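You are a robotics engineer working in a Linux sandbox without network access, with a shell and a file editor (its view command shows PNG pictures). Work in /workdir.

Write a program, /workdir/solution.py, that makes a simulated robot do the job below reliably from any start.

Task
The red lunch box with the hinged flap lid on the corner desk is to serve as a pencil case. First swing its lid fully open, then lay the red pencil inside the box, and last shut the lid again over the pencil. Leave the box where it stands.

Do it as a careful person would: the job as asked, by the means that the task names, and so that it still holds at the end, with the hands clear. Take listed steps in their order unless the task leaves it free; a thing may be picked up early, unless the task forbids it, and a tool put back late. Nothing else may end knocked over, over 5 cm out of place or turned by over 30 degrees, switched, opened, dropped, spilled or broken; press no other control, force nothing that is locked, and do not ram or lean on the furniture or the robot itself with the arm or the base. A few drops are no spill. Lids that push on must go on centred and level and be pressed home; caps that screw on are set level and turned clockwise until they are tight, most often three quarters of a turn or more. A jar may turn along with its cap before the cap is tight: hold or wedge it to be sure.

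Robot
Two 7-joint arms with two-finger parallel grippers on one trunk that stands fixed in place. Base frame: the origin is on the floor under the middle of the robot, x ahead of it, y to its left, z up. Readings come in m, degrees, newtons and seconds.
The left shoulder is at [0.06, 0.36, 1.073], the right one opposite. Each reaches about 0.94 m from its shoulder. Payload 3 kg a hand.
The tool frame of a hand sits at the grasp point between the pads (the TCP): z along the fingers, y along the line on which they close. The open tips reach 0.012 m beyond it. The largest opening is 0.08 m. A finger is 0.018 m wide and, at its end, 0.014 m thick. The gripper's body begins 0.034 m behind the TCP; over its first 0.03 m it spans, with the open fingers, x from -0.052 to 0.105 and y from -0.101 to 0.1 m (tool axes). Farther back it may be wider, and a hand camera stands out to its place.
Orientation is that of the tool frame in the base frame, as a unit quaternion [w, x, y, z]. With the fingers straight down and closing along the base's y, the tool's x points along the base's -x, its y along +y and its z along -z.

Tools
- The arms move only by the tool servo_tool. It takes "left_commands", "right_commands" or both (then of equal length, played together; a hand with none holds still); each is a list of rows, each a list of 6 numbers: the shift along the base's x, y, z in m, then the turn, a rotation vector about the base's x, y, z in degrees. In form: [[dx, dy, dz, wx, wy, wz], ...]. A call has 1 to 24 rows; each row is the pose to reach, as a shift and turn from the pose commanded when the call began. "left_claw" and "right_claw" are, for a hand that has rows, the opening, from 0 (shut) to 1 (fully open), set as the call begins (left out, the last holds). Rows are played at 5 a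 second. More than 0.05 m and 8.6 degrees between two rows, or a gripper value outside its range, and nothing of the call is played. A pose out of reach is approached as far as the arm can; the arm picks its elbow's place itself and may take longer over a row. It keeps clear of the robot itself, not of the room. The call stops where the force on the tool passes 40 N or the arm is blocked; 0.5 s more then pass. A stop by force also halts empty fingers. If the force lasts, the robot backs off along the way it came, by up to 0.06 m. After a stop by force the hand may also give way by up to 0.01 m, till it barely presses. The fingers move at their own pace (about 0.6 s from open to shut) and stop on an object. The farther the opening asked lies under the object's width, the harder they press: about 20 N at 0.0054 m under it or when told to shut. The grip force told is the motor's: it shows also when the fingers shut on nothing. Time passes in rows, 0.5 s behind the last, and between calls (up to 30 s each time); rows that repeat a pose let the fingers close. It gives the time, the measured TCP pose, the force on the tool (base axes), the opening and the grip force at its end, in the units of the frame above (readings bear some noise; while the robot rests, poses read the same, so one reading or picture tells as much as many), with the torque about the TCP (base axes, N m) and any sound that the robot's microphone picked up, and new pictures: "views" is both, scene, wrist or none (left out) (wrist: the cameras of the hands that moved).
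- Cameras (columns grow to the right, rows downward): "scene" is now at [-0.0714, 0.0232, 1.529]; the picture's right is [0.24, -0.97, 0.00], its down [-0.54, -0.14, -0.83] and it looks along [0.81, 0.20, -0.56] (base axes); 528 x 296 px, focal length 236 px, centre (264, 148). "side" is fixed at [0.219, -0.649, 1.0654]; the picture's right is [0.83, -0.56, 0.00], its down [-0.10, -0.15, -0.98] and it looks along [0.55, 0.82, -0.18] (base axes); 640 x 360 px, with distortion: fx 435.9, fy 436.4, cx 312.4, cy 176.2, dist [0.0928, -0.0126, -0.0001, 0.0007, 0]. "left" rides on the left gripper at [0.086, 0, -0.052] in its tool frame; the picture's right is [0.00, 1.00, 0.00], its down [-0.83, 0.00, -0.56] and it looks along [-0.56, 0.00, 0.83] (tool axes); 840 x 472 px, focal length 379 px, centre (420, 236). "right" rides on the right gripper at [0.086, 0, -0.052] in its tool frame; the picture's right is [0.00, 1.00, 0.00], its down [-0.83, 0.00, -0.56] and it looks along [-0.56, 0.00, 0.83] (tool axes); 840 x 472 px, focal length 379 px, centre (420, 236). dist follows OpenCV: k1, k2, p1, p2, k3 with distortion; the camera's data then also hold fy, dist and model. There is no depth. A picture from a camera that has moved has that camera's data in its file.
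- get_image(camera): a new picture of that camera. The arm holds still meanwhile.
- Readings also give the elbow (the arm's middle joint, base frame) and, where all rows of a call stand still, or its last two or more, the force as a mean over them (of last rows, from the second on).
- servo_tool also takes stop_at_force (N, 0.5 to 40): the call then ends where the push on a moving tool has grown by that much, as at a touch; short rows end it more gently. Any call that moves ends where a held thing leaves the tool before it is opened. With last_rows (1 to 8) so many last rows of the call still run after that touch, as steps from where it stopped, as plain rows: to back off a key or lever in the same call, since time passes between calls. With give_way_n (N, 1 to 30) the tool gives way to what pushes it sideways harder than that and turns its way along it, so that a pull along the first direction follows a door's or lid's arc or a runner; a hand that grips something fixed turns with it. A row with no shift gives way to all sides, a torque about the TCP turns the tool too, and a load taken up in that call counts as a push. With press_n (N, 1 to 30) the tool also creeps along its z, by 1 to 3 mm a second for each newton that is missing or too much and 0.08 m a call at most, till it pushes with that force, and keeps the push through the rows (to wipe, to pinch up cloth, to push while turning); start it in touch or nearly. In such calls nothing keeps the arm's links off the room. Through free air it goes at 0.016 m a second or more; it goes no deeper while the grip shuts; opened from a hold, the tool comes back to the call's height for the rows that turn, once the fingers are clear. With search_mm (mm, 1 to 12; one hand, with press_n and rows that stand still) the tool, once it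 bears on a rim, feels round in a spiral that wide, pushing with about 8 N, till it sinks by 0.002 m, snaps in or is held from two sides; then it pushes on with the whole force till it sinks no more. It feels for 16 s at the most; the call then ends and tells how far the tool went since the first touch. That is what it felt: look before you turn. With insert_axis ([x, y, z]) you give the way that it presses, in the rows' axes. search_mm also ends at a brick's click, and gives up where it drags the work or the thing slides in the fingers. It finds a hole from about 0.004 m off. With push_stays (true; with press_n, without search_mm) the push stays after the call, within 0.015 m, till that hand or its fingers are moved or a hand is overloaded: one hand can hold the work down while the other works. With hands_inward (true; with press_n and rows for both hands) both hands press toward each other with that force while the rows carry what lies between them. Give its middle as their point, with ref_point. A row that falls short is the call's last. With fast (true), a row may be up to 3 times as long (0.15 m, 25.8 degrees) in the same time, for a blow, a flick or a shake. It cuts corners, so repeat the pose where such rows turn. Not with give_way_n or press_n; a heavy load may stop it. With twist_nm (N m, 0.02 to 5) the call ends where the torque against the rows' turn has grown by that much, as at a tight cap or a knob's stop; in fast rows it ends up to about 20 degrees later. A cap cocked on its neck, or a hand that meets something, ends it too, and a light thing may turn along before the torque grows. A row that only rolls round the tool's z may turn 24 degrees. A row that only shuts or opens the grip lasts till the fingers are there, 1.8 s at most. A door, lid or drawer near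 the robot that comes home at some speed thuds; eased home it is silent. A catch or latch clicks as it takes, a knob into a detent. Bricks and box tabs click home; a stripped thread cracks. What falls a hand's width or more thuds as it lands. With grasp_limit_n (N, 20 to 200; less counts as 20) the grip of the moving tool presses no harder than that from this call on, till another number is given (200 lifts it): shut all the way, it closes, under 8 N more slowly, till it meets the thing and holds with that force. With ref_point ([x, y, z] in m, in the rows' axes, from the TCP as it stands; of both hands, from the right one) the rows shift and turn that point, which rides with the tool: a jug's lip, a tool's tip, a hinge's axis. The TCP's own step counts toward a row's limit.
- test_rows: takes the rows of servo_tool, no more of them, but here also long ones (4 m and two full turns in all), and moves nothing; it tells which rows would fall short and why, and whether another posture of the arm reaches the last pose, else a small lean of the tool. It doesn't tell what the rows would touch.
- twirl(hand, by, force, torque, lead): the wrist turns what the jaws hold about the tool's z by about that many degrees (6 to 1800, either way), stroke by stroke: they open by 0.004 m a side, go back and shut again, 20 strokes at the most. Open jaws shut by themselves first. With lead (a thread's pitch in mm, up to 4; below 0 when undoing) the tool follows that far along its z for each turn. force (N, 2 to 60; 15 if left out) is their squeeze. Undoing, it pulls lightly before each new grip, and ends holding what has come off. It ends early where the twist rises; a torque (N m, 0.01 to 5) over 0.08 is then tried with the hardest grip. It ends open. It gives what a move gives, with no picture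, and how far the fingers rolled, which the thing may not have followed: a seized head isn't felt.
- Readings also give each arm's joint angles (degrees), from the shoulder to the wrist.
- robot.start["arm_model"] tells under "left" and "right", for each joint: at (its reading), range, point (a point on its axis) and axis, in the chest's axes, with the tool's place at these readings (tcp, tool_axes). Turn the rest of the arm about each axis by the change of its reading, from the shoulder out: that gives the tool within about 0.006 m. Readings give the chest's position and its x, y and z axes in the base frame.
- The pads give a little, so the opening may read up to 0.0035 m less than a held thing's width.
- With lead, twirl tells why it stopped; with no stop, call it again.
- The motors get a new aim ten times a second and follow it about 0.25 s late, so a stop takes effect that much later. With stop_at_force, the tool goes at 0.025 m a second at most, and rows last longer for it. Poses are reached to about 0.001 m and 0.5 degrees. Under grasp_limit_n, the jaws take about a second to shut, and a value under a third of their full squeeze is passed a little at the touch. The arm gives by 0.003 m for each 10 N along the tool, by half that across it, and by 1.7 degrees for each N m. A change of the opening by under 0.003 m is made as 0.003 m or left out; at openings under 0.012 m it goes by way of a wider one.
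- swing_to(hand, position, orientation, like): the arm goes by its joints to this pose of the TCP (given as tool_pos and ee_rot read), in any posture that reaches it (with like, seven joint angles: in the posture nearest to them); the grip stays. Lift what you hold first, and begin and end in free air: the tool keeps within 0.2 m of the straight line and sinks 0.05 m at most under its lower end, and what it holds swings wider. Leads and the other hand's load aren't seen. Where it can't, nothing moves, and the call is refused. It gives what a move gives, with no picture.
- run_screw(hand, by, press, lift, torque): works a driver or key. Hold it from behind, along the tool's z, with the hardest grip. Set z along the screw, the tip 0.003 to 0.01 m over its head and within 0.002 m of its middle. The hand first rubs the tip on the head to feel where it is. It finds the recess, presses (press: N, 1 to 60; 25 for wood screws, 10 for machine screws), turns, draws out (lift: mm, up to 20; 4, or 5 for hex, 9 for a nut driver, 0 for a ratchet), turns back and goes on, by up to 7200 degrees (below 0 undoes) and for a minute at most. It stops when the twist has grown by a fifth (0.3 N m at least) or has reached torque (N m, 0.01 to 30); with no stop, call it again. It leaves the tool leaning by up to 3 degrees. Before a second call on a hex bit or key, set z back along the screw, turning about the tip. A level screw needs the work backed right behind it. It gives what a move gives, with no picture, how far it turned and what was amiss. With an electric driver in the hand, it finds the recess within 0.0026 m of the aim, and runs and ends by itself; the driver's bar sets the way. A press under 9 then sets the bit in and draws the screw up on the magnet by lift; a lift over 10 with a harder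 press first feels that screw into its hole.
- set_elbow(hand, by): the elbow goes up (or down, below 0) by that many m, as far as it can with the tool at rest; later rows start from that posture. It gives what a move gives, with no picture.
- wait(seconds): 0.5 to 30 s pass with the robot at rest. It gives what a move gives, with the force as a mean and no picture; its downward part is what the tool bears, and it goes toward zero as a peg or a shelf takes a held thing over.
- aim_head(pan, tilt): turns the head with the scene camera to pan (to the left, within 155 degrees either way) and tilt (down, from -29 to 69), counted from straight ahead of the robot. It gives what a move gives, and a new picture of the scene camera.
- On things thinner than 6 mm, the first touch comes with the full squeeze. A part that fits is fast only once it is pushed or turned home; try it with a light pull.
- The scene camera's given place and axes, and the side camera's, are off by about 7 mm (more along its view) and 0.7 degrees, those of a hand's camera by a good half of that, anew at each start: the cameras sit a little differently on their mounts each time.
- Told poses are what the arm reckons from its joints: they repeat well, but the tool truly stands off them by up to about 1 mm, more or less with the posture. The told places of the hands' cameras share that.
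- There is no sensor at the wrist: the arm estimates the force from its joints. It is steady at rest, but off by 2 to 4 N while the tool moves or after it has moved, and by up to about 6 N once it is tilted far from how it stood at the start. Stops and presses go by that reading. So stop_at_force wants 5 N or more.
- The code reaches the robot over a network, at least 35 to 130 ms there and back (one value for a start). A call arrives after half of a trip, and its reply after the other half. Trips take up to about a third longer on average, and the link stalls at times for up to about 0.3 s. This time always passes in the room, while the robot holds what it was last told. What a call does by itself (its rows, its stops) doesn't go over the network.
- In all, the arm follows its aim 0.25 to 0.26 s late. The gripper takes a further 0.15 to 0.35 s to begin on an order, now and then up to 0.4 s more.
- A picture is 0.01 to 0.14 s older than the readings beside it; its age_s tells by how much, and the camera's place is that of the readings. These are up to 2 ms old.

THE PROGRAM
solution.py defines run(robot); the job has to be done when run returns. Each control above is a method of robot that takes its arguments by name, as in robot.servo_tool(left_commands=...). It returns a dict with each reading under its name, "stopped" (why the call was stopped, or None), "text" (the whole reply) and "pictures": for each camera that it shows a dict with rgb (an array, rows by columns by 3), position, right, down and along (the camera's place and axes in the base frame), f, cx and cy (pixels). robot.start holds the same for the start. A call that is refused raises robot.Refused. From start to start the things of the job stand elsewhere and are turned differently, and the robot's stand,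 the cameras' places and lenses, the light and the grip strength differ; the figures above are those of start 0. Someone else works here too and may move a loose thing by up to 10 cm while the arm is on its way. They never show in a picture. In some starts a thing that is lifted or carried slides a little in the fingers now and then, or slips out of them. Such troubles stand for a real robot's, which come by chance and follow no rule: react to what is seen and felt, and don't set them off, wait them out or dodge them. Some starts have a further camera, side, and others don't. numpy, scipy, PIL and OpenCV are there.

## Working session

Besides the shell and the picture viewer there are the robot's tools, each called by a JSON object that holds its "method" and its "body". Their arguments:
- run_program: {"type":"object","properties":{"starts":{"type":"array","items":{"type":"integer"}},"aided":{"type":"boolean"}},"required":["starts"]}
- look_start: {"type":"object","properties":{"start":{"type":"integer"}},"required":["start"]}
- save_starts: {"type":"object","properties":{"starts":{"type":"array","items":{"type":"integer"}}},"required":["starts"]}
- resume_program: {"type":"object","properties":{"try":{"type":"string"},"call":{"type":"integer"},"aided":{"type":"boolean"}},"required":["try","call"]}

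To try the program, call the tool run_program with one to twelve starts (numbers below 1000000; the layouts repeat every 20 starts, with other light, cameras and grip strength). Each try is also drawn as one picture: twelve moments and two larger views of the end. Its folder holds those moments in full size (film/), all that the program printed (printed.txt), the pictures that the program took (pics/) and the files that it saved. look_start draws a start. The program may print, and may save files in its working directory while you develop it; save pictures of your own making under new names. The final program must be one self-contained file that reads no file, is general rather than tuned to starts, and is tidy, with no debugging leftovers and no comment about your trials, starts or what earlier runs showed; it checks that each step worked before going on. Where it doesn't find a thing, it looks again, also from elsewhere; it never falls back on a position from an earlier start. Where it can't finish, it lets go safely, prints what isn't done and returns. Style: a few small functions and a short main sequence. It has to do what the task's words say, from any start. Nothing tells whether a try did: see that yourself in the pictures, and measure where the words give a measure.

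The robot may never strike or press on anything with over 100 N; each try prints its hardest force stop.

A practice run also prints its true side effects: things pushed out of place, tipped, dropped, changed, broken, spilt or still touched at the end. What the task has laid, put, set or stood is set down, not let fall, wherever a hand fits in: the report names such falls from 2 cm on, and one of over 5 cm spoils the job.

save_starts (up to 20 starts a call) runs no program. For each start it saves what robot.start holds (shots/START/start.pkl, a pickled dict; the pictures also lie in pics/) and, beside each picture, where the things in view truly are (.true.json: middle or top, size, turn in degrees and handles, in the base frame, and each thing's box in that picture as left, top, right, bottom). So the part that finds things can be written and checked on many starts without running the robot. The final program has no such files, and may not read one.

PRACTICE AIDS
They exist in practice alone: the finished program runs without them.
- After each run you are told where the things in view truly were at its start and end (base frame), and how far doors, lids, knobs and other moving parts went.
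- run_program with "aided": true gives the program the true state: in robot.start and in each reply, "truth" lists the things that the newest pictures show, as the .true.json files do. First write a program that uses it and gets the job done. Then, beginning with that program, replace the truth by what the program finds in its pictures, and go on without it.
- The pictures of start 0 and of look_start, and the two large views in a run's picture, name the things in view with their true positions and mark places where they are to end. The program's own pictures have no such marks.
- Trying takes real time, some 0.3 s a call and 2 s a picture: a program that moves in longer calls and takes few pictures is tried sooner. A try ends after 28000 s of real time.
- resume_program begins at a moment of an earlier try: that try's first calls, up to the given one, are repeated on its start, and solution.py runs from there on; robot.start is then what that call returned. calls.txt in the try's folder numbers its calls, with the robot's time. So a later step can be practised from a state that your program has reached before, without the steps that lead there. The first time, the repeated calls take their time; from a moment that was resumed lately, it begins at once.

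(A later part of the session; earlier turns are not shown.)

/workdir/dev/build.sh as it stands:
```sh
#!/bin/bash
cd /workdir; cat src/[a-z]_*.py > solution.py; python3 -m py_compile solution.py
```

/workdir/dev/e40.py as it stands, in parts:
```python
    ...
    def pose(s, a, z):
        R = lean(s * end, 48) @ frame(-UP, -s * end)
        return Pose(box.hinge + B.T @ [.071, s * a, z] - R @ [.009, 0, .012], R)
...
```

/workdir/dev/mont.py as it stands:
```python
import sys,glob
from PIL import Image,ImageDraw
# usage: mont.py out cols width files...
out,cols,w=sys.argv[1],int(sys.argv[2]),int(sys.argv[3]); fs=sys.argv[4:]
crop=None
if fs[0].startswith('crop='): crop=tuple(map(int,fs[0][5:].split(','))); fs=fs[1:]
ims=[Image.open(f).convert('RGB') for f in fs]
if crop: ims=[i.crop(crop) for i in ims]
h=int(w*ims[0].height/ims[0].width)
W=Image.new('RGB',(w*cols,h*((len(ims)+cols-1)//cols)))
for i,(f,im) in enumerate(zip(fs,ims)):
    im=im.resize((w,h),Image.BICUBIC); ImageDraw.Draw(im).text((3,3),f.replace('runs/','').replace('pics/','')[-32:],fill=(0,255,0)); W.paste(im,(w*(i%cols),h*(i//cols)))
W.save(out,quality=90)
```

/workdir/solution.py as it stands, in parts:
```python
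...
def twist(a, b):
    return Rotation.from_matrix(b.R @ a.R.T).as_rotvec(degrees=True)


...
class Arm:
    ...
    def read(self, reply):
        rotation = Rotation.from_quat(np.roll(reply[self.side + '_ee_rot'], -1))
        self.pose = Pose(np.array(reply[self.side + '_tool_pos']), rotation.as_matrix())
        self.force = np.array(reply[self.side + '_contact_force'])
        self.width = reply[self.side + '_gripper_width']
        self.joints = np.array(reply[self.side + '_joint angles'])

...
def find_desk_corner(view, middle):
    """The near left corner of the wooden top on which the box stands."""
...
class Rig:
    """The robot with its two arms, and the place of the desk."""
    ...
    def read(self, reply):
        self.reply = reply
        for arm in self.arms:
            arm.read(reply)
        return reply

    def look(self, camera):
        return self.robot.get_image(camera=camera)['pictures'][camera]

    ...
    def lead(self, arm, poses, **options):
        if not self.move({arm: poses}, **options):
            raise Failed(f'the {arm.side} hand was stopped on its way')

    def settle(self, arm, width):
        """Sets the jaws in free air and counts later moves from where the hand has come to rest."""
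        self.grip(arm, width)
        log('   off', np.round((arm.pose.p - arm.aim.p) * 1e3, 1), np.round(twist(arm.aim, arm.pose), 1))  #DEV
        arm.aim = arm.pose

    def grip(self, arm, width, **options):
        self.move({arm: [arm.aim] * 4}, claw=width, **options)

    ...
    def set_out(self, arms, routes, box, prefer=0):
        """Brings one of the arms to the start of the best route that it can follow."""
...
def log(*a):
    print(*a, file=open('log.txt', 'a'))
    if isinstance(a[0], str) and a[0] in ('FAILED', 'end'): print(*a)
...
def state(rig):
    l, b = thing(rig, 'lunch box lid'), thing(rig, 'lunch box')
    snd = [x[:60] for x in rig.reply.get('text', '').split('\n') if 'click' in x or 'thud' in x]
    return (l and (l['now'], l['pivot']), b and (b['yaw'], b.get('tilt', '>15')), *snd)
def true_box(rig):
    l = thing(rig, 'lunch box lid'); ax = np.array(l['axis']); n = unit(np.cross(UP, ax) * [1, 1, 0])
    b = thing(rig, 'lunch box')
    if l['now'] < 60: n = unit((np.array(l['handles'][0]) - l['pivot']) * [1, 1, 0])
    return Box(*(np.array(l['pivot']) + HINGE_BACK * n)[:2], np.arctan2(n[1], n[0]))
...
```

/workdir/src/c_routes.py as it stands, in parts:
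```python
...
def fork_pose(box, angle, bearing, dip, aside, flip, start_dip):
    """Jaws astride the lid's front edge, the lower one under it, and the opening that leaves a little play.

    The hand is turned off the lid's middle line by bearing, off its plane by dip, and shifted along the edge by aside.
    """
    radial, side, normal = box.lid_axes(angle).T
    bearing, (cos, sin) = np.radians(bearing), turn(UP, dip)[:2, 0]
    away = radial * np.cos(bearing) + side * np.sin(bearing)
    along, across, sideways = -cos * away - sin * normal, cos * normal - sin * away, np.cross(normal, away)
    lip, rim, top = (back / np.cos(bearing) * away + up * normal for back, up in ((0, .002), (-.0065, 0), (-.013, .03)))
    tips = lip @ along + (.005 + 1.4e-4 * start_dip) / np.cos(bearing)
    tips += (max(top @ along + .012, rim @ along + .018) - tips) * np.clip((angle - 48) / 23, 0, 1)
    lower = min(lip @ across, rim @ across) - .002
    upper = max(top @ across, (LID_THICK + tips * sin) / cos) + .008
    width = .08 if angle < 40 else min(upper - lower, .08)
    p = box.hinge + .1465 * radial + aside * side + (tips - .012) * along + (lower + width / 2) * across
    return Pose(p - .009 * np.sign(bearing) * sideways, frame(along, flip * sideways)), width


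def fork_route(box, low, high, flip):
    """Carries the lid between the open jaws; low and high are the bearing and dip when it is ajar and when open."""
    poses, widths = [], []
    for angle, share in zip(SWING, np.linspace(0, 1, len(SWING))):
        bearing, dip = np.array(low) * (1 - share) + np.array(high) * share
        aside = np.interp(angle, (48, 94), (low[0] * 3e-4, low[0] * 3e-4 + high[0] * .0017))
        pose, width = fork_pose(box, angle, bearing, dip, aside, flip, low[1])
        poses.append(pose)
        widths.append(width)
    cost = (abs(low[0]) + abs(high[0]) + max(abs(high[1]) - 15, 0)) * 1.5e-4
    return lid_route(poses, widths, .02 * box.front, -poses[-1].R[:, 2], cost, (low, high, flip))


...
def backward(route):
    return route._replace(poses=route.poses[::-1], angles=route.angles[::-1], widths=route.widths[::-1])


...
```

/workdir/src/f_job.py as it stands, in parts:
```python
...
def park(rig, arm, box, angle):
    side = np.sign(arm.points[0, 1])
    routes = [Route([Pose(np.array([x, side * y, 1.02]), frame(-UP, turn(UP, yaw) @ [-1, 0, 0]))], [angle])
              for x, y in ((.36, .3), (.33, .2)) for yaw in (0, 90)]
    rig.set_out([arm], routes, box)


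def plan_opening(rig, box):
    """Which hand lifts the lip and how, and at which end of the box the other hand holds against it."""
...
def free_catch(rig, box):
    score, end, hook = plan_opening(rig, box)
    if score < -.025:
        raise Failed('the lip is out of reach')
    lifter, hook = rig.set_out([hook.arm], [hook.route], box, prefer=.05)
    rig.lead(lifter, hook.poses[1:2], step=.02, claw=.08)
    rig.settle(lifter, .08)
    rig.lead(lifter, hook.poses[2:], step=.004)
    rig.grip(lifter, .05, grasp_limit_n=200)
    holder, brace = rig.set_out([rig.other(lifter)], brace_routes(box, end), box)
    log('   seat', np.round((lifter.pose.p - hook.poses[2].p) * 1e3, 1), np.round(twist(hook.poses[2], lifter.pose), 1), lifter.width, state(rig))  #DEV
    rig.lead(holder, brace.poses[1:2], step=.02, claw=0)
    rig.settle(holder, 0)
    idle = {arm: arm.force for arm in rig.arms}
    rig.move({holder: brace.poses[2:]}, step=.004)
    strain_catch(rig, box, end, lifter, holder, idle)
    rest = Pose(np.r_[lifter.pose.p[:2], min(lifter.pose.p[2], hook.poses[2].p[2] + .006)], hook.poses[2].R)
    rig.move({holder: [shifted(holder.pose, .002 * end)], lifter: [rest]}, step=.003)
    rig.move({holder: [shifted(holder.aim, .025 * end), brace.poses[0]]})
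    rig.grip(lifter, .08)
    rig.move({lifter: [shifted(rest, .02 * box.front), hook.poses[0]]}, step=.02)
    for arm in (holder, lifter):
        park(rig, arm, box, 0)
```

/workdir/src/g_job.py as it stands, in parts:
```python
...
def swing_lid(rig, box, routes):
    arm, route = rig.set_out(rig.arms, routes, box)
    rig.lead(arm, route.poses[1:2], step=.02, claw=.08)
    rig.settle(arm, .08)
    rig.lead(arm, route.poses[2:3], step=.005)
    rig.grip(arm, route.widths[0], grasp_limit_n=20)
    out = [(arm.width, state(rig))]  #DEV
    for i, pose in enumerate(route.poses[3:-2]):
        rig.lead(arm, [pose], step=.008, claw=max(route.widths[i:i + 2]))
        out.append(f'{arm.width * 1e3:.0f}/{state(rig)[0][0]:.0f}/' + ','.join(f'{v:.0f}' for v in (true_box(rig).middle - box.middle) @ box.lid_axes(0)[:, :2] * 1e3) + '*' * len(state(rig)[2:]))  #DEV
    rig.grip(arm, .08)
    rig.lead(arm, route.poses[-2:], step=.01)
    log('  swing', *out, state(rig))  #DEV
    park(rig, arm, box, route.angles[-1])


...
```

{"method": "run_program", "body": {"starts": [0,1,5,19], "aided": true}}

```text
start 0: the program ran to its end; ended at 170 s after 102 calls; force stops 0; side effects: lunch box was pushed out of place; picture: runs/068_start0/film.png
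truly, at the start (base frame, m): lunch box lid middle [0.753, -0.151, 0.797], turned to -0.0 degrees (shut 0.0, open 105.0); pencil middle [0.686, 0.051, 0.734], turned -30.0 degrees; circuit sketch middle [0.657, 0.114, 0.73], its own corners [[0.549, 0.132, 0.73], [0.631, 0.008, 0.73], [0.764, 0.096, 0.73], [0.683, 0.22, 0.73]], 100% lying open; memory card box middle [0.769, 0.281, 0.741], turned 20.0 degrees; coaster middle [0.769, 0.281, 0.732], turned 0.0 degrees
truly, at the end (base frame, m): lunch box lid middle [0.745, -0.085, 0.801], turned to 2.6 degrees (shut 0.0, open 105.0); pencil middle [0.686, 0.051, 0.734], turned -30.0 degrees; lunch box top [0.745, -0.084, 0.734], turned 1.0 degrees; circuit sketch middle [0.657, 0.114, 0.73], its own corners [[0.549, 0.132, 0.73], [0.631, 0.008, 0.73], [0.764, 0.096, 0.73], [0.683, 0.22, 0.73]], 100% lying open
truly, parts that move: lunch box lid turns from 0 (shut) to 105 (open) degrees: -0 at the start, -0 to 105 on the way, 2.6 at the end; office chair seat turns from 0 (shut) to 360 (open) degrees: -0 at the start, -0 to -0 on the way, -0 at the end
end ((2.6, [0.744, -0.013, 0.775]), (1.0, '>15')) [-8. 64. -3.]

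start 1: the program ran to its end; ended at 199 s after 117 calls; force stops 2, the hardest at 40 N; side effects: none; picture: runs/068_start1/film.png
truly, at the start (base frame, m): lunch box lid middle [0.865, -0.106, 0.797], turned to -0.0 degrees (shut 0.0, open 105.0); pencil middle [0.752, 0.128, 0.734], turned -142.0 degrees; circuit sketch middle [0.757, 0.114, 0.73], its own corners [[0.649, 0.132, 0.731], [0.731, 0.008, 0.73], [0.864, 0.096, 0.73], [0.783, 0.22, 0.731]], 100% lying open; memory card box middle [0.869, 0.281, 0.741], turned 20.0 degrees; coaster middle [0.869, 0.281, 0.732], turned 0.0 degrees
truly, at the end (base frame, m): lunch box lid middle [0.845, -0.098, 0.797], turned to -0.0 degrees (shut 0.0, open 105.0); pencil middle [0.752, 0.128, 0.734], turned -142.0 degrees
truly, parts that move: lunch box lid turns from 0 (shut) to 105 (open) degrees: -0 at the start, -0 to 0.1 on the way, -0 at the end; office chair seat turns from 0 (shut) to 360 (open) degrees: -0 at the start, -0 to -0 on the way, -0 at the end
end ((-0.0, [0.846, -0.024, 0.775]), None) [-20.   8.   5.]

start 5: the program ran to its end; ended at 171 s after 104 calls; force stops 1, the hardest at 40 N; side effects: none; picture: runs/068_start5/film.png
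truly, at the start (base frame, m): lunch box lid middle [0.658, 0.058, 0.797], turned to -0.0 degrees (shut 0.0, open 105.0); pencil middle [0.6, 0.327, 0.734], turned 132.0 degrees; circuit sketch middle [0.657, 0.264, 0.73], its own corners [[0.549, 0.282, 0.73], [0.631, 0.158, 0.73], [0.764, 0.246, 0.73], [0.683, 0.37, 0.73]], 100% lying open; lunch box middle [0.658, 0.055, 0.752], turned -180.0 degrees; timing sketch middle [0.712, 0.032, 0.73], its own corners [[0.691, -0.121, 0.73], [0.841, -0.052, 0.73], [0.732, 0.184, 0.73], [0.583, 0.116, 0.73]], 100% lying open
truly, at the end (base frame, m): lunch box lid middle [0.661, 0.033, 0.801], turned to 2.6 degrees (shut 0.0, open 105.0); pencil middle [0.6, 0.327, 0.734], turned 132.0 degrees; circuit sketch middle [0.657, 0.264, 0.73], its own corners [[0.549, 0.282, 0.73], [0.631, 0.158, 0.73], [0.764, 0.246, 0.73], [0.683, 0.37, 0.73]], 100% lying open
truly, parts that move: lunch box lid turns from 0 (shut) to 105 (open) degrees: -0 at the start, -0 to 105 on the way, 2.6 at the end
end ((2.6, [0.663, -0.04, 0.775]), None) [  4. -24.   1.]

start 19: the program ran to its end; ended at 218 s after 123 calls; force stops 0; side effects: none; picture: runs/068_start19/film.png
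truly, at the start (base frame, m): lunch box lid middle [0.695, -0.105, 0.797], turned to -0.0 degrees (shut 0.0, open 105.0); pencil middle [0.551, 0.116, 0.734], turned -130.0 degrees; fleece wrap middle [0.77, -0.461, 0.79], its own corners [[1.067, -0.541, 0.765], [0.585, -0.187, 0.658], [0.689, -0.447, 0.42], [0.968, -0.583, 0.594]], 17% lying open; mug cover middle [0.865, 0.179, 0.834], turned 0.0 degrees; lunch box middle [0.698, -0.105, 0.752], turned -91.0 degrees; circuit sketch middle [0.607, 0.164, 0.73], its own corners [[0.499, 0.182, 0.73], [0.581, 0.058, 0.73], [0.714, 0.146, 0.73], [0.633, 0.27, 0.73]], 100% lying open; timing sketch middle [0.662, -0.068, 0.73], its own corners [[0.641, -0.221, 0.73], [0.791, -0.152, 0.73], [0.682, 0.084, 0.73], [0.532, 0.015, 0.731]], 100% lying open; mug middle [0.847, 0.182, 0.773], turned 170.0 degrees; memory card box middle [0.719, 0.331, 0.741], turned 20.0 degrees; silver first monitor middle [0.975, 0.389, 1.245], turned to 0.0 degrees (shut 0.0, open 25.0); test wire middle [0.834, 0.184, 0.731]; coaster middle [0.719, 0.331, 0.732], turned 0.0 degrees; pen middle [0.871, -0.2, 0.734], turned 0.0 degrees
truly, at the end (base frame, m): lunch box lid middle [0.728, -0.1, 0.801], turned to 2.6 degrees (shut 0.0, open 105.0); pencil middle [0.551, 0.116, 0.734], turned -130.0 degrees; circuit sketch middle [0.607, 0.164, 0.73], its own corners [[0.499, 0.182, 0.73], [0.581, 0.058, 0.73], [0.714, 0.146, 0.73], [0.633, 0.27, 0.73]], 100% lying open
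truly, parts that move: lunch box lid turns from 0 (shut) to 105 (open) degrees: -0 at the start, -0 to 105 on the way, 2.6 at the end; silver first monitor turns from 0 (shut) to 25 (open) degrees: 0 at the start, 0 to 0 on the way, 0 at the end; office chair seat turns from 0 (shut) to 360 (open) degrees: -0 at the start, -0 to -0 on the way, -0 at the end
end ((2.6, [0.8, -0.105, 0.775]), None) [31.  5. -2.]
```

```bash
cd /workdir; for s in 0 1 5 19; do echo "== $s"; grep -v "plan .* None\|opening" runs/068_start$s/log.txt | sed 's/(the readings.*//; s/swing (.*0))) /swing /' | cut -c1-300 | head -34; done
```

```text
== 0
  plan right 0.016 (2, 11, 1)
   off [-1.   0.8  0.3] [-0.  -0.3  0.1]
  plan left 0.016 (40, 32, 9)
   seat [ 0.3 -0.6 -0.2] [-0.2 -0.1 -0.3] 0.0598 ((-0.0, [0.752, -0.075, 0.775]), (2.0, 0))
   off [-0.7  0.4  0.4] [-0.2 -0.2  0.1]
    2,0/1/0/-0.0 11,1/-0/1/0.0 14,7/4/0/0.1 22,10/-0/6/2.8 0.0598 ((2.8, [0.751, -0.079, 0.775]), (2.0, 0))
  plan right 0.027 ((25, 30), (0, -15), -1)
   off [ 0.1 -0.3  0.2] [0.1 0.1 0.4]
  swing 80/12/-3,-0 80/24/-3,-0 80/35/-3,0 80/38/-3,-0 41/52/-18,-1 41/55/-38,-3 41/61/-49,-4 41/72/-49,-4 38/86/-49,-4 ((105.0, [0.745, -0.029, 0.775]), (1.0, '>15'))
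  plan right 0.029 ((0, 30), (0, -15), -1)
   off [ 0.3 -0.8  0.8] [ 0.2 -0.1 -0.3]
  swing (0.0374, ((105.0, [0.745, -0.029, 0.775]), (1.0, '>15'))) 37/98/2,-1 40/86/2,-1 40/75/2,-1 40/59/2,-0 40/48/1,-1 80/35/-3,-1 80/23/-5,-0 80/12/-5,-0 80/3/-4,-1 ((2.6, [0.745, -0.025, 0.775]), (1.0, '>15'))
  plan right 0.03 ((0, 40), (0, -15), -1)
   off [-0.3 -0.1  0.2] [-0.2 -0.1 -0.1]
  swing (0.08, ((2.6, [0.745, -0.025, 0.775]), (1.0, '>15'))) 80/12/-3,-0 80/23/-3,-0 80/35/-3,-0 80/3/-2,-0 42/3/-2,-0 42/3/-2,-0 42/3/-2,-0 39/3/-2,-0 39/3/-2,-0 ((2.6, [0.745, -0.023, 0.775]), (1.0, '>15'))
  plan right 0.027 ((0, 50), (0, -15), -1)
   off [-0.5  0.4  0.7] [-0.1 -0.1 -0.1]
  swing (0.08, ((2.6, [0.745, -0.023, 0.775]), (1.0, '>15'))) 80/11/-3,0 80/21/-7,0 80/3/-10,-1 80/3/-10,-1 45/3/-10,-1 45/3/-10,-1 42/3/-10,-1 39/3/-10,-1 39/3/-10,-1 ((2.6, [0.744, -0.013, 0.775]), (1.0, '>15'))
end ((2.6, [0.744, -0.013, 0.775]), (1.0, '>15')) [-8. 64. -3.]
== 1
  plan right 0.016 (2, 11, 1)
   off [0.2 0.3 0. ] [ 0.   0.2 -0.1]
  plan left 0.013 (40, 32, 9)
   seat [1.4 0.  1.6] [ 0.1 -0.9 -0.1] 0.0572 ((-0.0, [0.875, -0.03, 0.779]), (-7.0, 2))
   off [-0.9  0.7 -0.7] [-0.2 -0.1 -0.1]
   !! stopped in row 3 (left hand): the force on the tool passed its limit at 40 N 
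    -1,-2/-0/2/-0.0 9,0/3/2/-0.0 8,3/0/2/-0.0 14,3/2/1/-0.0 24,6/4/1/-0.0 26,10/5/1/0.0 26,15/8/1/0.0 27,18/12/2/0.1 27,21/19/4/0.1 27,22/22/5/0.1 0.0552 ((-0.0, [0.878, -0.029, 0.781]), (-11.0, 5))
  plan right 0.016 (2, 11, 1)
   off [-0.3  0.4  0.8] [-0.2 -0.   0. ]
  plan left 0.014 (40, 32, 9)
   seat [ 1.6 -0.2  2.7] [-0.  -1.2 -0.3] 0.0548 ((-0.0, [0.856, -0.048, 0.782]), (-7.0, 4))
   off [-0.3  0.9  0.3] [ 0.1  0.  -0. ]
   !! stopped in row 3 (left hand): the force on the tool passed its limit at 40 N 
    3,-1/-0/3/-0.0 5,-1/-0/3/-0.0 9,4/-1/3/-0.0 16,4/-0/2/-0.0 23,9/1/2/-0.0 26,13/4/1/-0.0 28,16/9/1/-0.0 26,19/14/2/-0.0 0.0552 ((0.0, [0.858, -0.047, 0.781]), (-9.0, 4))
  plan right 0.009 ((0, 30), (-35, -15), -1)
   off [-0.   0.2  0.3] [-0.   0.1 -0.1]
  swing 80/-0/-7,1 80/-0/-7,1 80/-0/-7,1 80/-0/-7,1 56/-0/-7,1 41/-0/-7,1 41/-0/-7,1 41/-0/-7,1 38/-0/-7,1 ((-0.0, [0.846, -0.039, 0.775]), (-3.0, 0))
  plan right 0.027 ((0, 40), (-35, -15), -1)
   off [ 0.4 -0.1 -0.6] [-0.3 -0.   0.1]
  swing 80/-0/-8,1 80/-0/-8,1 80/-0/-8,1 80/-0/-8,1 56/-0/-8,1 44/-0/-8,1 41/-0/-8,1 41/-0/-8,1 38/-0/-8,1 ((-0.0, [0.846, -0.031, 0.775]), (-2.0, '>15'))
  plan right 0.028 ((0, 50), (-35, -15), -1)
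   off [ 0.   0.  -0.4] [-0.1  0.  -0.3]
  swing 80/-0/-7,1 80/-0/-7,1 80/-0/-7,1 80/-0/-7,1 60/-0/-7,1 44/-0/-7,1 44/-0/-7,1 40/-0/-7,1 40/-0/-7,1 ((-0.0, [0.846, -0.024, 0.775]), (-1.0, 0))
end ((-0.0, [0.846, -0.024, 0.775]), None) [-20.   8.   5.]
== 5
  plan left 0.016 (2, 11, 1)
   off [-0.6  0.5 -0.3] [-0.2 -0.3 -0.3]
  plan right 0.024 (34, 10, 7)
   seat [ 0.6  0.5 -0.2] [ 0.3 -0.4  0.2] 0.0591 ((-0.0, [0.66, -0.017, 0.776]), (-179.0, 1))
   off [-0.6 -0.2 -0.4] [-0.1 -0.1 -0. ]
   !! stopped in row 2 (right hand): the force on the tool passed its limit at 40 N 
    0,-1/-0/-0/-0.0 12,3/1/1/0.1 15,6/3/0/0.1 17,7/2/6/2.9 22,13/1/6/3.1 0.0576 ((2.9, [0.664, -0.013, 0.775]), (-177.0, 1))
  plan left 0.029 ((25, 30), (0, -15), 1)
   off [-0.  -0.6  0.2] [ 0.  -0.1  0.3]
  swing 80/11/-3,1 80/3/-7,-0 80/3/-7,-0 80/3/-7,-0 58/3/-7,-0 41/3/-7,-0 41/3/-7,-0 41/3/-7,-0 38/3/-7,-0 ((2.6, [0.659, -0.021, 0.775]), (-179.0, 0))
  plan left 0.03 ((0, 40), (0, -15), 1)
   off [-0.3 -0.2  0.4] [ 0.1 -0.  -0. ]
  swing 80/12/-2,0 80/24/-2,0 80/35/-2,0 80/38/-2,0 56/54/-5,-1 43/68/-5,-2 43/84/-5,-2 40/95/-5,-2 40/105/-5,-2 ((105.0, [0.662, -0.026, 0.775]), (-178.0, 0))
  plan left 0.029 ((0, 40), (0, -15), 1)
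   off [-0.7 -0.3  0.7] [-0.   0.  -0.3]
  swing 40/98/1,0 40/86/1,1 40/74/1,1 43/58/1,-0 43/47/1,0 80/36/-0,0 80/24/-2,-0 80/11/-5,-0 80/3/-5,-1 ((2.6, [0.662, -0.031, 0.775]), (-179.0, 0))
  plan left 0.03 ((0, 50), (0, -15), 1)
   off [-0.4  0.1 -0.2] [0.1 0.  0. ]
  swing 80/10/-5,-0 80/3/-9,-0 80/3/-9,-0 80/3/-9,-0 55/3/-9,-0 45/3/-9,-0 42/3/-9,-0 39/3/-9,-0 39/3/-9,-0 ((2.6, [0.663, -0.04, 0.775]), (-179.0, 0))
end ((2.6, [0.663, -0.04, 0.775]), None) [  4. -24.   1.]
== 19
  plan right 0.016 (2, 11, 1)
   off [-0.9 -0.1  0.6] [ 0.2 -0.1  0.1]
  plan left 0.022 (34, 10, 7)
   seat [0.6 0.1 0.3] [-0.7 -0.1 -0.2] 0.0588 ((-0.0, [0.771, -0.109, 0.776]), (-93.0, 1))
   off [-0.2 -0.   1. ] [-0.2  0.  -0.1]
    2,-0/0/0/-0.0 7,0/-0/1/-0.0 11,5/3/-1/0.0 17,10/10/-1/0.1 21,14/12/-0/0.1 23,14/3/6/3.4 0.0588 ((3.4, [0.774, -0.109, 0.775]), (-94.0, 0))
  plan right 0.029 ((0, 30), (35, -15), 1)
   off [-0.4 -0.3  0.1] [ 0.1 -0.1 -0.1]
  swing 80/12/-2,-2 80/24/-2,-2 80/35/-2,-2 80/38/-2,-2 50/56/-2,-2 41/69/-2,-2 41/86/-2,-2 38/97/-2,-2 38/105/-2,-2 ((105.0, [0.777, -0.103, 0.774]), (-95.0, 0))
  plan right 0.024 ((0, 30), (35, -15), 1)
   off [ 0.4  0.3 -0.2] [-0.1  0.1 -0.3]
  swing 37/97/1,0 40/86/2,-0 40/75/2,-0 40/60/2,2 40/49/2,1 80/37/2,2 80/26/2,2 80/14/2,2 80/3/1,3 ((2.6, [0.776, -0.104, 0.775]), (-94.0, 0))
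  plan right 0.029 ((0, 40), (35, -15), 1)
   off [-0.3  0.7 -0.5] [ 0.2 -0.  -0. ]
  swing 80/12/-2,-2 80/24/-2,-2 80/35/-2,-2 80/38/-2,-3 55/53/-6,-1 42/67/-8,1 42/83/-8,0 39/93/-8,1 39/105/-8,1 ((105.0, [0.785, -0.105, 0.775]), (-93.0, 0))
  plan right 0.024 ((0, 40), (35, -15), 1)
   off [ 0.4  0.2 -0.2] [-0.   0.1 -0.2]
  swing 37/96/-0,0 40/86/-0,0 40/74/0,0 43/58/-0,0 43/47/-0,-0 80/34/-3,0 80/23/-4,0 80/11/-7,0 80/3/-6,0 ((2.6, [0.791, -0.105, 0.775]), (-93.0, 0))
  plan right 0.028 ((0, 50), (35, -15), 1)
   off [ 0.   0.4 -0.4] [-0.3  0.  -0.1]
  swing 80/12/-3,-2 80/22/-6,-2 80/32/-10,-1 80/3/-9,-2 45/3/-9,-2 45/3/-9,-2 42/3/-9,-2 39/3/-9,-2 39/3/-9,-2 ((2.6, [0.8, -0.105, 0.775]), (-94.0, 0))
end ((2.6, [0.8, -0.105, 0.775]), None) [31.  5. -2.]
```

```bash
cd /workdir; python3 - <<'E'
s=open('src/c_routes.py').read()
s=s.replace("np.clip((angle - 48) / 23, 0, 1)","(angle > 65)").replace("width = .08 if angle < 40","width = .08 if angle < 50")
s=s.replace("""np.interp(angle, (48, 94), (low[0] * 3e-4, low[0] * 3e-4 + high[0] * .0017))""","""np.interp(angle, (60, 94), (0, high[0] * .0017))""")
open('src/c_routes.py','w').write(s)
g=open('src/g_job.py').read()
g=g.replace("""    for i, pose in enumerate(route.poses[3:-2]):
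        rig.lead(arm, [pose], step=.008, claw=max(route.widths[i:i + 2]))""","""    for pose, width in zip(route.poses[3:-2], route.widths[1:]):
        rig.lead(arm, [pose], step=.008, claw=width)""")
open('src/g_job.py','w').write(g)
f=open('src/f_job.py').read()
f=f.replace("rig.grip(lifter, .05, grasp_limit_n=200)","rig.grip(lifter, .058, grasp_limit_n=200)")
open('src/f_job.py','w').write(f)
E
cat > dev/e53.py <<'E'
def run(robot):
    rig = Rig(robot); box = true_box(rig)
    rig.corner = find_desk_corner(robot.start['pictures']['scene'], box.middle)
    try:
        for arm in rig.arms: park(rig, arm, box, 0)
        _, end, hook = plan_opening(rig, box)
        lifter, hook = rig.set_out([hook.arm], [hook.route], box, prefer=.05)
        rig.lead(lifter, hook.poses[1:2], step=.02, claw=.08); rig.settle(lifter, .08)
        rig.lead(lifter, hook.poses[2:], step=.004)
        for w in (.08, .066, .062, .058, .054, .05):
            rig.grip(lifter, w, grasp_limit_n=200)
            log('   seat', w, np.round((lifter.pose.p - hook.poses[2].p) * 1e3, 1), np.round(twist(hook.poses[2], lifter.pose), 1), lifter.width, rig.reply[lifter.side + '_finger_force'], state(rig))
            if w in (.08, .058, .05): cv2.imwrite(f'w{w}.png', rig.look(lifter.side)['rgb'][..., ::-1])
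        rig.grip(lifter, .08); rig.lead(lifter, hook.poses[1::-1]); park(rig, lifter, box, 0)
        for i in range(2):
            free_catch(rig, true_box(rig))
            if state(rig)[0][0] > 1.5: break
        for dip in (30, 38):
          def R(): return [fork_route(true_box(rig), (b, dip), h, k) for b in (-12, 0, 12) for h in product((-35, 0, 35), (-40, -15, 10)) for k in (1, -1)]
          try:
            swing_lid(rig, true_box(rig), R())
            if state(rig)[0][0] > 90: swing_lid(rig, true_box(rig), [backward(r) for r in R()])
          except Failed as f: log('F', f)
    except Failed as f: log('FAILED', f)
    log('end', state(rig), np.round((true_box(rig).pose - box.pose) * [1e3, 1e3, 57]))
E
bash dev/build.sh; cat dev/e53.py >> solution.py
cat > dev/L.sh <<'E'
#!/bin/bash
# usage: L.sh run starts...
r=$1; shift
for s in "$@"; do echo "== $s"; grep -v "plan .* None\|opening\|   off" /workdir/runs/${r}_start$s/log.txt | sed 's/(the readings.*//; s/swing ([^/]*)) /swing /' | cut -c1-${W:-260} | head -${N:-34}; done
E
chmod +x dev/L.sh
```

```text
(no output)
```

{"method": "run_program", "body": {"starts": [0,1,16,17], "aided": true}}

```text
start 0: the program ran to its end; ended at 261 s after 157 calls; force stops 0; side effects: lunch box was pushed out of place; picture: runs/069_start0/film.png
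truly, at the start (base frame, m): lunch box lid middle [0.753, -0.151, 0.797], turned to -0.0 degrees (shut 0.0, open 105.0); pencil middle [0.686, 0.051, 0.734], turned -30.0 degrees; circuit sketch middle [0.657, 0.114, 0.73], its own corners [[0.549, 0.132, 0.73], [0.631, 0.008, 0.73], [0.764, 0.096, 0.73], [0.683, 0.22, 0.73]], 100% lying open; memory card box middle [0.769, 0.281, 0.741], turned 20.0 degrees; coaster middle [0.769, 0.281, 0.732], turned 0.0 degrees
truly, at the end (base frame, m): lunch box lid middle [0.745, -0.057, 0.801], turned to 2.6 degrees (shut 0.0, open 105.0); pencil middle [0.686, 0.051, 0.734], turned -30.0 degrees; lunch box top [0.745, -0.056, 0.734], turned -13.0 degrees; circuit sketch middle [0.657, 0.114, 0.73], its own corners [[0.549, 0.132, 0.73], [0.631, 0.008, 0.73], [0.764, 0.096, 0.73], [0.683, 0.22, 0.73]], 100% lying open
truly, parts that move: lunch box lid turns from 0 (shut) to 105 (open) degrees: -0 at the start, -0 to 105 on the way, 2.6 at the end; office chair seat turns from 0 (shut) to 360 (open) degrees: -0 at the start, -0 to 3.1 on the way, 3.1 at the end
end ((2.6, [0.762, 0.013, 0.775]), (-13.0, '>15')) [ -7.  92. -16.]

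start 1: the program ran to its end; ended at 262 s after 151 calls; force stops 0; side effects: lunch box was pushed out of place; picture: runs/069_start1/film.png
truly, at the start (base frame, m): lunch box lid middle [0.865, -0.106, 0.797], turned to -0.0 degrees (shut 0.0, open 105.0); pencil middle [0.752, 0.128, 0.734], turned -142.0 degrees; circuit sketch middle [0.757, 0.114, 0.73], its own corners [[0.649, 0.132, 0.731], [0.731, 0.008, 0.73], [0.864, 0.096, 0.73], [0.783, 0.22, 0.731]], 100% lying open; memory card box middle [0.869, 0.281, 0.741], turned 20.0 degrees; coaster middle [0.869, 0.281, 0.732], turned 0.0 degrees
truly, at the end (base frame, m): lunch box lid middle [0.829, -0.026, 0.801], turned to 2.6 degrees (shut 0.0, open 105.0); pencil middle [0.75, 0.135, 0.734], turned -145.0 degrees; lunch box top [0.829, -0.024, 0.734], turned -12.0 degrees
truly, parts that move: lunch box lid turns from 0 (shut) to 105 (open) degrees: -0 at the start, -0 to 105 on the way, 2.6 at the end; office chair seat turns from 0 (shut) to 360 (open) degrees: -0 at the start, -0 to -0 on the way, -0 at the end
end ((2.6, [0.844, 0.045, 0.775]), (-12.0, '>15')) [-36.  78.  -7.]

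start 16: the program ran to its end; ended at 214 s after 126 calls; force stops 0; side effects: none; picture: runs/069_start16/film.png
truly, at the start (base frame, m): lunch box lid middle [0.716, 0.039, 0.797], turned to -0.0 degrees (shut 0.0, open 105.0); pencil middle [0.71, 0.287, 0.734], turned 149.0 degrees; circuit sketch middle [0.707, 0.264, 0.73], its own corners [[0.599, 0.282, 0.73], [0.681, 0.158, 0.73], [0.814, 0.246, 0.73], [0.733, 0.37, 0.73]], 100% lying open
truly, at the end (base frame, m): lunch box lid middle [0.742, -0.002, 0.801], turned to 2.6 degrees (shut 0.0, open 105.0); pencil middle [0.71, 0.287, 0.734], turned 149.0 degrees; lunch box top [0.743, -0.003, 0.734], turned -149.0 degrees
truly, parts that move: lunch box lid turns from 0 (shut) to 105 (open) degrees: -0 at the start, -0 to 105 on the way, 2.6 at the end; office chair seat turns from 0 (shut) to 360 (open) degrees: -0 at the start, -0 to -0 on the way, -0 at the end
end ((2.6, [0.78, -0.064, 0.775]), (-149.0, '>15')) [ 27. -40.   6.]

start 17: the program ran to its end; ended at 217 s after 130 calls; force stops 1, the hardest at 42 N; side effects: none; picture: runs/069_start17/film.png
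truly, at the start (base frame, m): lunch box lid middle [0.837, -0.017, 0.797], turned to -0.0 degrees (shut 0.0, open 105.0); pencil middle [0.678, 0.291, 0.734], turned 18.0 degrees; circuit sketch middle [0.707, 0.214, 0.73], its own corners [[0.599, 0.232, 0.73], [0.681, 0.108, 0.73], [0.814, 0.196, 0.73], [0.733, 0.32, 0.73]], 100% lying open
truly, at the end (base frame, m): lunch box lid middle [0.821, -0.029, 0.801], turned to 2.6 degrees (shut 0.0, open 105.0); pencil middle [0.678, 0.291, 0.734], turned 18.0 degrees
truly, parts that move: lunch box lid turns from 0 (shut) to 105 (open) degrees: -0 at the start, -0 to 105 on the way, 2.6 at the end; office chair seat turns from 0 (shut) to 360 (open) degrees: -0 at the start, -0 to -0 on the way, -0 at the end
end ((2.6, [0.814, -0.101, 0.775]), None) [-17. -10.  -7.]
```

```bash
cd /workdir; dev/L.sh 069 0 1 16 17; rm -f dev/m.jpg; python3 dev/mont.py dev/m.jpg 2 700 runs/069_start1/w0.08.png runs/069_start1/w0.05.png runs/069_start0/w0.08.png runs/069_start0/w0.05.png
```

```text
== 0
  plan right 0.016 (2, 11, 1)
   seat 0.08 [-0.2  0.1 -0.6] [-0.1 -0.  -0.2] 0.08 0.1 ((-0.0, [0.751, -0.076, 0.775]), (2.0, 0))
   seat 0.066 [-0.2  0.1 -0.6] [-0.1  0.1 -0.2] 0.0659 0.1 ((-0.0, [0.751, -0.076, 0.775]), (2.0, 0))
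   seat 0.062 [-0.1 -0.  -0.6] [-0.1 -0.  -0.2] 0.0622 0.2 ((-0.0, [0.751, -0.076, 0.775]), (2.0, 0))
   seat 0.058 [-0.  -0.  -0.7] [-0.1 -0.  -0.2] 0.0605 4.8 ((-0.0, [0.751, -0.076, 0.775]), (2.0, 0))
   seat 0.054 [ 0.1  0.1 -0.9] [-0.1 -0.3 -0.2] 0.0594 18.0 ((0.0, [0.751, -0.076, 0.775]), (2.0, 0))
   seat 0.05 [ 0.2  0.1 -0.9] [-0.1 -0.3 -0.2] 0.0594 17.7 ((0.0, [0.751, -0.076, 0.775]), (2.0, 0))
  plan right 0.016 (2, 11, 1)
  plan left 0.018 (40, 32, 9)
   seat [ 0.5 -0.3 -0.8] [-0.1 -0.1  0.5] 0.0603 ((-0.0, [0.753, -0.074, 0.775]), (0.0, 0))
    2,0/-0/-1/0.0 7,1/1/1/0.0 13,7/2/2/0.0 19,12/2/3/0.0 21,14/2/3/0.0 23,16/3/3/0.1 17,1/2/2/0.0 19,5/4/3/0.0 30,11/8/5/0.0 27,17/12/5/0.0 31,19/15/7/0.1 26,20/16/10/0.1 31,21/17/11/0.1 0.0615 ((0.1, [0.756, -0.076, 0.778]), (-4.0, 4))
   !! stopped in row 7 (right hand): the held thing left the tool; the commanded pose is now the measured one []
  plan right 0.016 (2, 11, 1)
  plan left 0.022 (40, 32, 9)
   seat [ 0.5  0.6 -0.3] [-0.1  0.2 -0.1] 0.0609 ((-0.0, [0.758, -0.073, 0.775]), (-7.0, 0))
    0,0/0/-0/-0.0 9,1/1/2/0.0 16,5/0/2/0.0 19,12/2/1/0.1 23,15/5/2/0.1 27,18/8/3/0.1 25,18/7/3/0.1 27,20/8/4/0.2 27,20/2/10/3.4 0.0617 ((3.4, [0.758, -0.077, 0.777]), (-7.0, 1))
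  plan right 0.011 ((12, 30), (0, -15), -1)
  swing 80/12/-2,0 80/24/-2,-0 80/35/-2,0 80/45/-3,0 40/56/-6,1 40/54/-39,-2 40/62/-47,-3 40/73/-47,-3 37/86/-47,-3 ((105.0, [0.759, -0.028, 0.774]), (-8.0, '>15'))
  plan right 0.024 ((0, 30), (-35, -15), -1)
  swing 37/96/-1,-2 40/85/-1,-2 40/73/-1,-2 40/58/-1,-1 80/44/-8,-3 80/33/-8,-3 80/22/-8,-3 80/3/-7,-3 80/3/-8,-3 ((2.6, [0.76, -0.02, 0.775]), (-10.0, '>15'))
  plan right 0.029 ((12, 38), (-35, -15), -1)
  swing 80/12/-2,-1 80/22/-5,-1 80/33/-9,2 80/44/-9,2 41/55/-9,2 41/58/-29,-6 41/69/-29,-6 38/84/-29,-6 38/95/-29,-6 ((105.0, [0.761, 0.01, 0.775]), (-12.0, '>15'))
  plan right 0.024 ((0, 38), (-35, -15), -1)
  swing 40/98/0,-1 40/86/0,-1 40/74/-1,-1 40/58/-1,-0 80/47/-1,-1 80/36/-1,-1 80/24/-1,-0 80/12/-1,-0 80/3/-3,-2 ((2.6, [0.762, 0.013, 0.775]), (-13.0, '>15'))
end ((2.6, [0.762, 0.013, 0.775]), (-13.0, '>15')) [ -7.  92. -16.]
== 1
  plan right 0.016 (2, 11, 1)
   seat 0.08 [ 0.1 -0.1  0.1] [ 0.  -0.1 -0. ] 0.08 0.0 ((-0.0, [0.874, -0.031, 0.775]), (-6.0, 0))
   seat 0.066 [ 0.1 -0.5  0.2] [-0.1  0.3  0.1] 0.066 0.0 ((-0.0, [0.874, -0.031, 0.775]), (-6.0, 0))
   seat 0.062 [ 0.2 -0.5  0.2] [-0.1  0.3  0.1] 0.062 0.4 ((-0.0, [0.874, -0.031, 0.775]), (-6.0, 0))
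   seat 0.058 [ 0.6 -0.4  0.1] [-0.1 -0.2 -0. ] 0.0604 21.9 ((-0.0, [0.874, -0.031, 0.775]), (-7.0, 0))
   seat 0.054 [ 0.8 -0.5  1.6] [-0.1 -0.5 -0.2] 0.0588 37.8 ((-0.0, [0.874, -0.031, 0.777]), (-7.0, 2))
   seat 0.05 [ 0.8 -0.4  1.6] [-0.1 -0.5 -0.2] 0.0588 38.0 ((-0.0, [0.874, -0.031, 0.777]), (-7.0, 2))
  plan right 0.016 (2, 11, 1)
  plan left 0.012 (40, 32, 9)
   seat [0.5 0.2 0.2] [-0.1 -0.5 -0.5] 0.0592 ((0.0, [0.875, -0.029, 0.776]), (-8.0, 1))
    -0,0/-1/0/-0.0 10,3/-1/2/0.0 13,4/-1/1/0.0 19,8/-1/1/0.1 21,13/2/1/0.1 24,16/8/4/0.1 14,2/2/5/0.0 28,9/2/6/-0.0 0.0612 ((-0.0, [0.877, -0.031, 0.778]), (-11.0, 3))
   !! stopped in row 5 (right hand): the held thing left the tool; the commanded pose is now the measured one []
  plan right 0.016 (2, 11, 1)
  plan left 0.016 (40, 32, 9)
   seat [ 0.4 -0.1  0.7] [ 0.  -0.6 -0.1] 0.0596 ((-0.0, [0.856, -0.046, 0.776]), (-7.0, 1))
    2,-0/2/1/-0.0 10,3/2/0/0.0 14,4/4/0/0.1 19,8/8/1/0.1 23,13/10/1/0.1 28,17/12/3/0.1 25,17/12/3/0.1 28,19/13/4/0.2 28,18/-1/14/5.3 0.0616 ((5.3, [0.857, -0.052, 0.777]), (-8.0, 1))
  plan right 0.007 ((12, 30), (-35, -15), -1)
  swing 80/13/-3,-1 80/24/-3,-1 80/35/-3,0 80/46/-3,1 56/54/-3,0 40/55/-38,-11 40/65/-42,-12 37/78/-42,-12 37/90/-42,-11 ((105.0, [0.846, -0.006, 0.775]), (-7.0, '>15'))
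  plan right 0.024 ((0, 30), (-35, -15), -1)
  swing 37/96/-1,-1 40/85/-1,-1 40/74/-1,-0 40/58/-1,-1 80/45/-8,-1 80/33/-8,-1 80/3/-7,-2 80/3/-7,-2 80/3/-8,-2 ((2.6, [0.847, 0.002, 0.775]), (-9.0, 0))
  plan right 0.029 ((12, 38), (-35, -15), -1)
  swing 80/12/-2,-0 80/24/-2,0 80/36/-2,-0 80/47/-2,-0 60/54/-2,0 41/56/-34,-9 38/68/-36,-11 38/81/-35,-11 38/93/-35,-11 ((105.0, [0.843, 0.039, 0.775]), (-9.0, '>15'))
  plan right 0.016 ((0, 38), (-35, -15), -1)
  swing 37/97/0,0 40/86/0,0 40/74/0,0 40/59/-0,-0 80/46/-3,-1 80/35/-3,-2 80/24/-3,-2 80/12/-4,-2 80/3/-6,-4 ((2.6, [0.844, 0.045, 0.775]), (-12.0, '>15'))
end ((2.6, [0.844, 0.045, 0.775]), (-12.0, '>15')) [-36.  78.  -7.]
== 16
  plan left 0.016 (2, 11, 1)
   seat 0.08 [-0.   0.2 -0.4] [ 0.1 -0.2  0.1] 0.0799 0.1 ((-0.0, [0.749, -0.027, 0.775]), (-154.0, 0))
   seat 0.066 [-0.   0.2 -0.4] [ 0.1 -0.2  0.1] 0.0659 0.1 ((-0.0, [0.749, -0.027, 0.775]), (-154.0, 0))
   seat 0.062 [ 0.1  0.2 -0.4] [ 0.1 -0.2  0.1] 0.0619 0.2 ((-0.0, [0.749, -0.027, 0.775]), (-154.0, 0))
   seat 0.058 [ 0.3  0.7 -0.9] [ 0.3 -0.1  0.1] 0.0598 17.8 ((0.0, [0.749, -0.028, 0.775]), (-153.0, 0))
   seat 0.054 [ 0.5  0.5 -0.4] [ 0.5 -0.2  0.2] 0.059 20.4 ((0.0, [0.749, -0.028, 0.775]), (-153.0, 1))
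   seat 0.05 [ 0.5  0.4 -0.3] [ 0.3 -0.4  0.1] 0.0583 26.2 ((-0.0, [0.749, -0.028, 0.776]), (-153.0, 1))
  plan left 0.016 (2, 11, 1)
  plan right 0.024 (34, 10, 7)
   seat [ 0.1 -0.3 -0.7] [ 0.  -0.5 -0.1] 0.0598 ((0.0, [0.75, -0.029, 0.775]), (-152.0, 0))
    -0,-0/0/-0/-0.0 7,2/2/0/0.0 13,6/4/0/0.1 18,13/-2/6/2.8 22,16/-5/5/2.3 24,16/-5/4/2.1 27,21/-7/4/1.9 28,18/-6/4/1.9 29,20/-3/5/2.4 29,20/-1/6/2.8 0.0601 ((2.8, [0.752, -0.025, 0.775]), (-151.0, 0))
  plan left 0.029 ((-12, 30), (35, -15), 1)
  swing 80/13/-1,0 80/24/-1,0 80/35/-1,0 80/47/-1,-0 40/58/-1,-0 40/69/-1,0 40/86/-1,0 37/98/2,0 37/105/-0,-0 ((105.0, [0.751, -0.025, 0.775]), (-150.0, 0))
  plan left 0.024 ((0, 30), (35, -15), 1)
  swing 38/98/1,-0 38/86/1,-0 41/75/1,-0 41/59/1,0 80/48/1,-0 80/36/1,-0 80/25/-0,0 80/12/-4,1 80/3/-4,1 ((2.6, [0.753, -0.028, 0.775]), (-149.0, 0))
  plan right 0.026 ((12, 38), (0, -15), 1)
  swing 80/12/-2,0 80/24/-2,-0 80/35/-1,0 80/46/-2,1 52/54/-6,-1 41/55/-36,-2 41/66/-36,-2 38/79/-41,-4 38/91/-41,-4 ((105.0, [0.778, -0.062, 0.775]), (-149.0, '>15'))
  plan right 0.029 ((12, 38), (0, -15), 1)
  swing 39/98/2,-0 39/86/1,0 39/74/1,0 39/59/1,0 80/47/1,-0 80/36/1,0 80/24/-1,-0 80/13/-1,0 80/3/-3,0 ((2.6, [0.78, -0.064, 0.775]), (-149.0, '>15'))
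end ((2.6, [0.78, -0.064, 0.775]), (-149.0, '>15')) [ 27. -40.   6.]
== 17
  plan left 0.011 (8, 11, 1)
   seat 0.08 [ 0.2  0.7 -0.2] [-0.  -0.   0.3] 0.0799 0.0 ((-0.0, [0.839, -0.091, 0.775]), (-179.0, 0))
   seat 0.066 [ 0.2  0.7 -0.2] [-0.  -0.   0.3] 0.066 0.1 ((-0.0, [0.839, -0.091, 0.775]), (-179.0, 0))
   seat 0.062 [ 0.2  0.7 -0.2] [-0.  -0.   0.3] 0.062 0.7 ((-0.0, [0.838, -0.091, 0.775]), (-179.0, 0))
   seat 0.058 [ 1.2  0.3 -0.1] [-0.  -0.4  0.3] 0.0601 20.5 ((-0.0, [0.84, -0.091, 0.775]), (-179.0, 1))
   seat 0.054 [1.4 0.4 0.8] [-0.3 -1.1  0.4] 0.0584 25.4 ((-0.0, [0.839, -0.092, 0.777]), (-178.0, 1))
   seat 0.05 [1.8 0.6 1.3] [ 0.1 -0.9  0.3] 0.0581 42.3 ((-0.0, [0.839, -0.092, 0.778]), (-178.0, 2))
  plan left 0.015 (8, 11, 1)
  plan right 0.011 (40, 32, 9)
   seat [-0.2 -0.4  0.4] [ 0.1 -0.7  0.2] 0.0587 ((-0.0, [0.837, -0.093, 0.776]), (-178.0, 1))
   !! stopped in row 3 (left hand): the held thing left the tool; the commanded pose is now the measured one []
   !! stopped in row 2 (right hand): the force on the tool passed its limit at 42 N 
    -0,-1/2/0/-0.0 9,1/5/-0/0.0 13,8/9/0/0.1 19,12/13/1/0.1 24,14/14/2/1.1 26,17/13/3/1.9 23,14/11/6/3.8 25,16/10/6/3.8 30,19/8/6/3.8 26,18/11/7/3.9 28,20/12/7/4.0 29,21/14/7/4.1 29,21/9/9/4.8 0.0591 ((5.5, [0.846, -0.085, 0.775]), (-175.0, 0))
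  plan left 0.019 ((0, 30), (35, -40), 1)
  swing 80/13/-1,-0 80/24/-1,-0 80/36/-1,-0 80/47/-1,-1 56/56/-1,-0 36/72/-1,-0 33/86/-1,-0 30/105/1,-0 27/104/-7,4 ((105.0, [0.834, -0.097, 0.775]), (-177.0, 0))
  plan left 0.016 ((0, 30), (35, -40), 1)
  swing 32/99/-1,0 35/87/-1,0 38/75/-1,-0 41/70/-1,-0 80/70/-1,-0 80/70/-1,-0 80/70/-1,-0 80/70/-1,-0 80/70/-1,-0 ((70.4, [0.835, -0.098, 0.775]), (-177.0, 0))
  plan left 0.02 ((0, 38), (35, -40), 1)
  swing 80/70/0,0 80/70/0,0 80/72/0,0 80/72/0,0 60/72/0,0 38/77/-2,3 35/89/-3,9 32/105/3,6 28/105/-4,10 ((105.0, [0.815, -0.098, 0.774]), (175.0, 0))
  plan left 0.019 ((12, 38), (35, -15), 1)
  swing 37/97/-1,0 40/85/-1,0 40/73/-1,0 40/58/-2,-1 80/46/-2,-0 80/35/-2,0 80/23/-2,0 80/12/-2,-0 80/3/-3,0 ((2.6, [0.814, -0.101, 0.775]), (174.0, 0))
end ((2.6, [0.814, -0.101, 0.775]), None) [-17. -10.  -7.]
```

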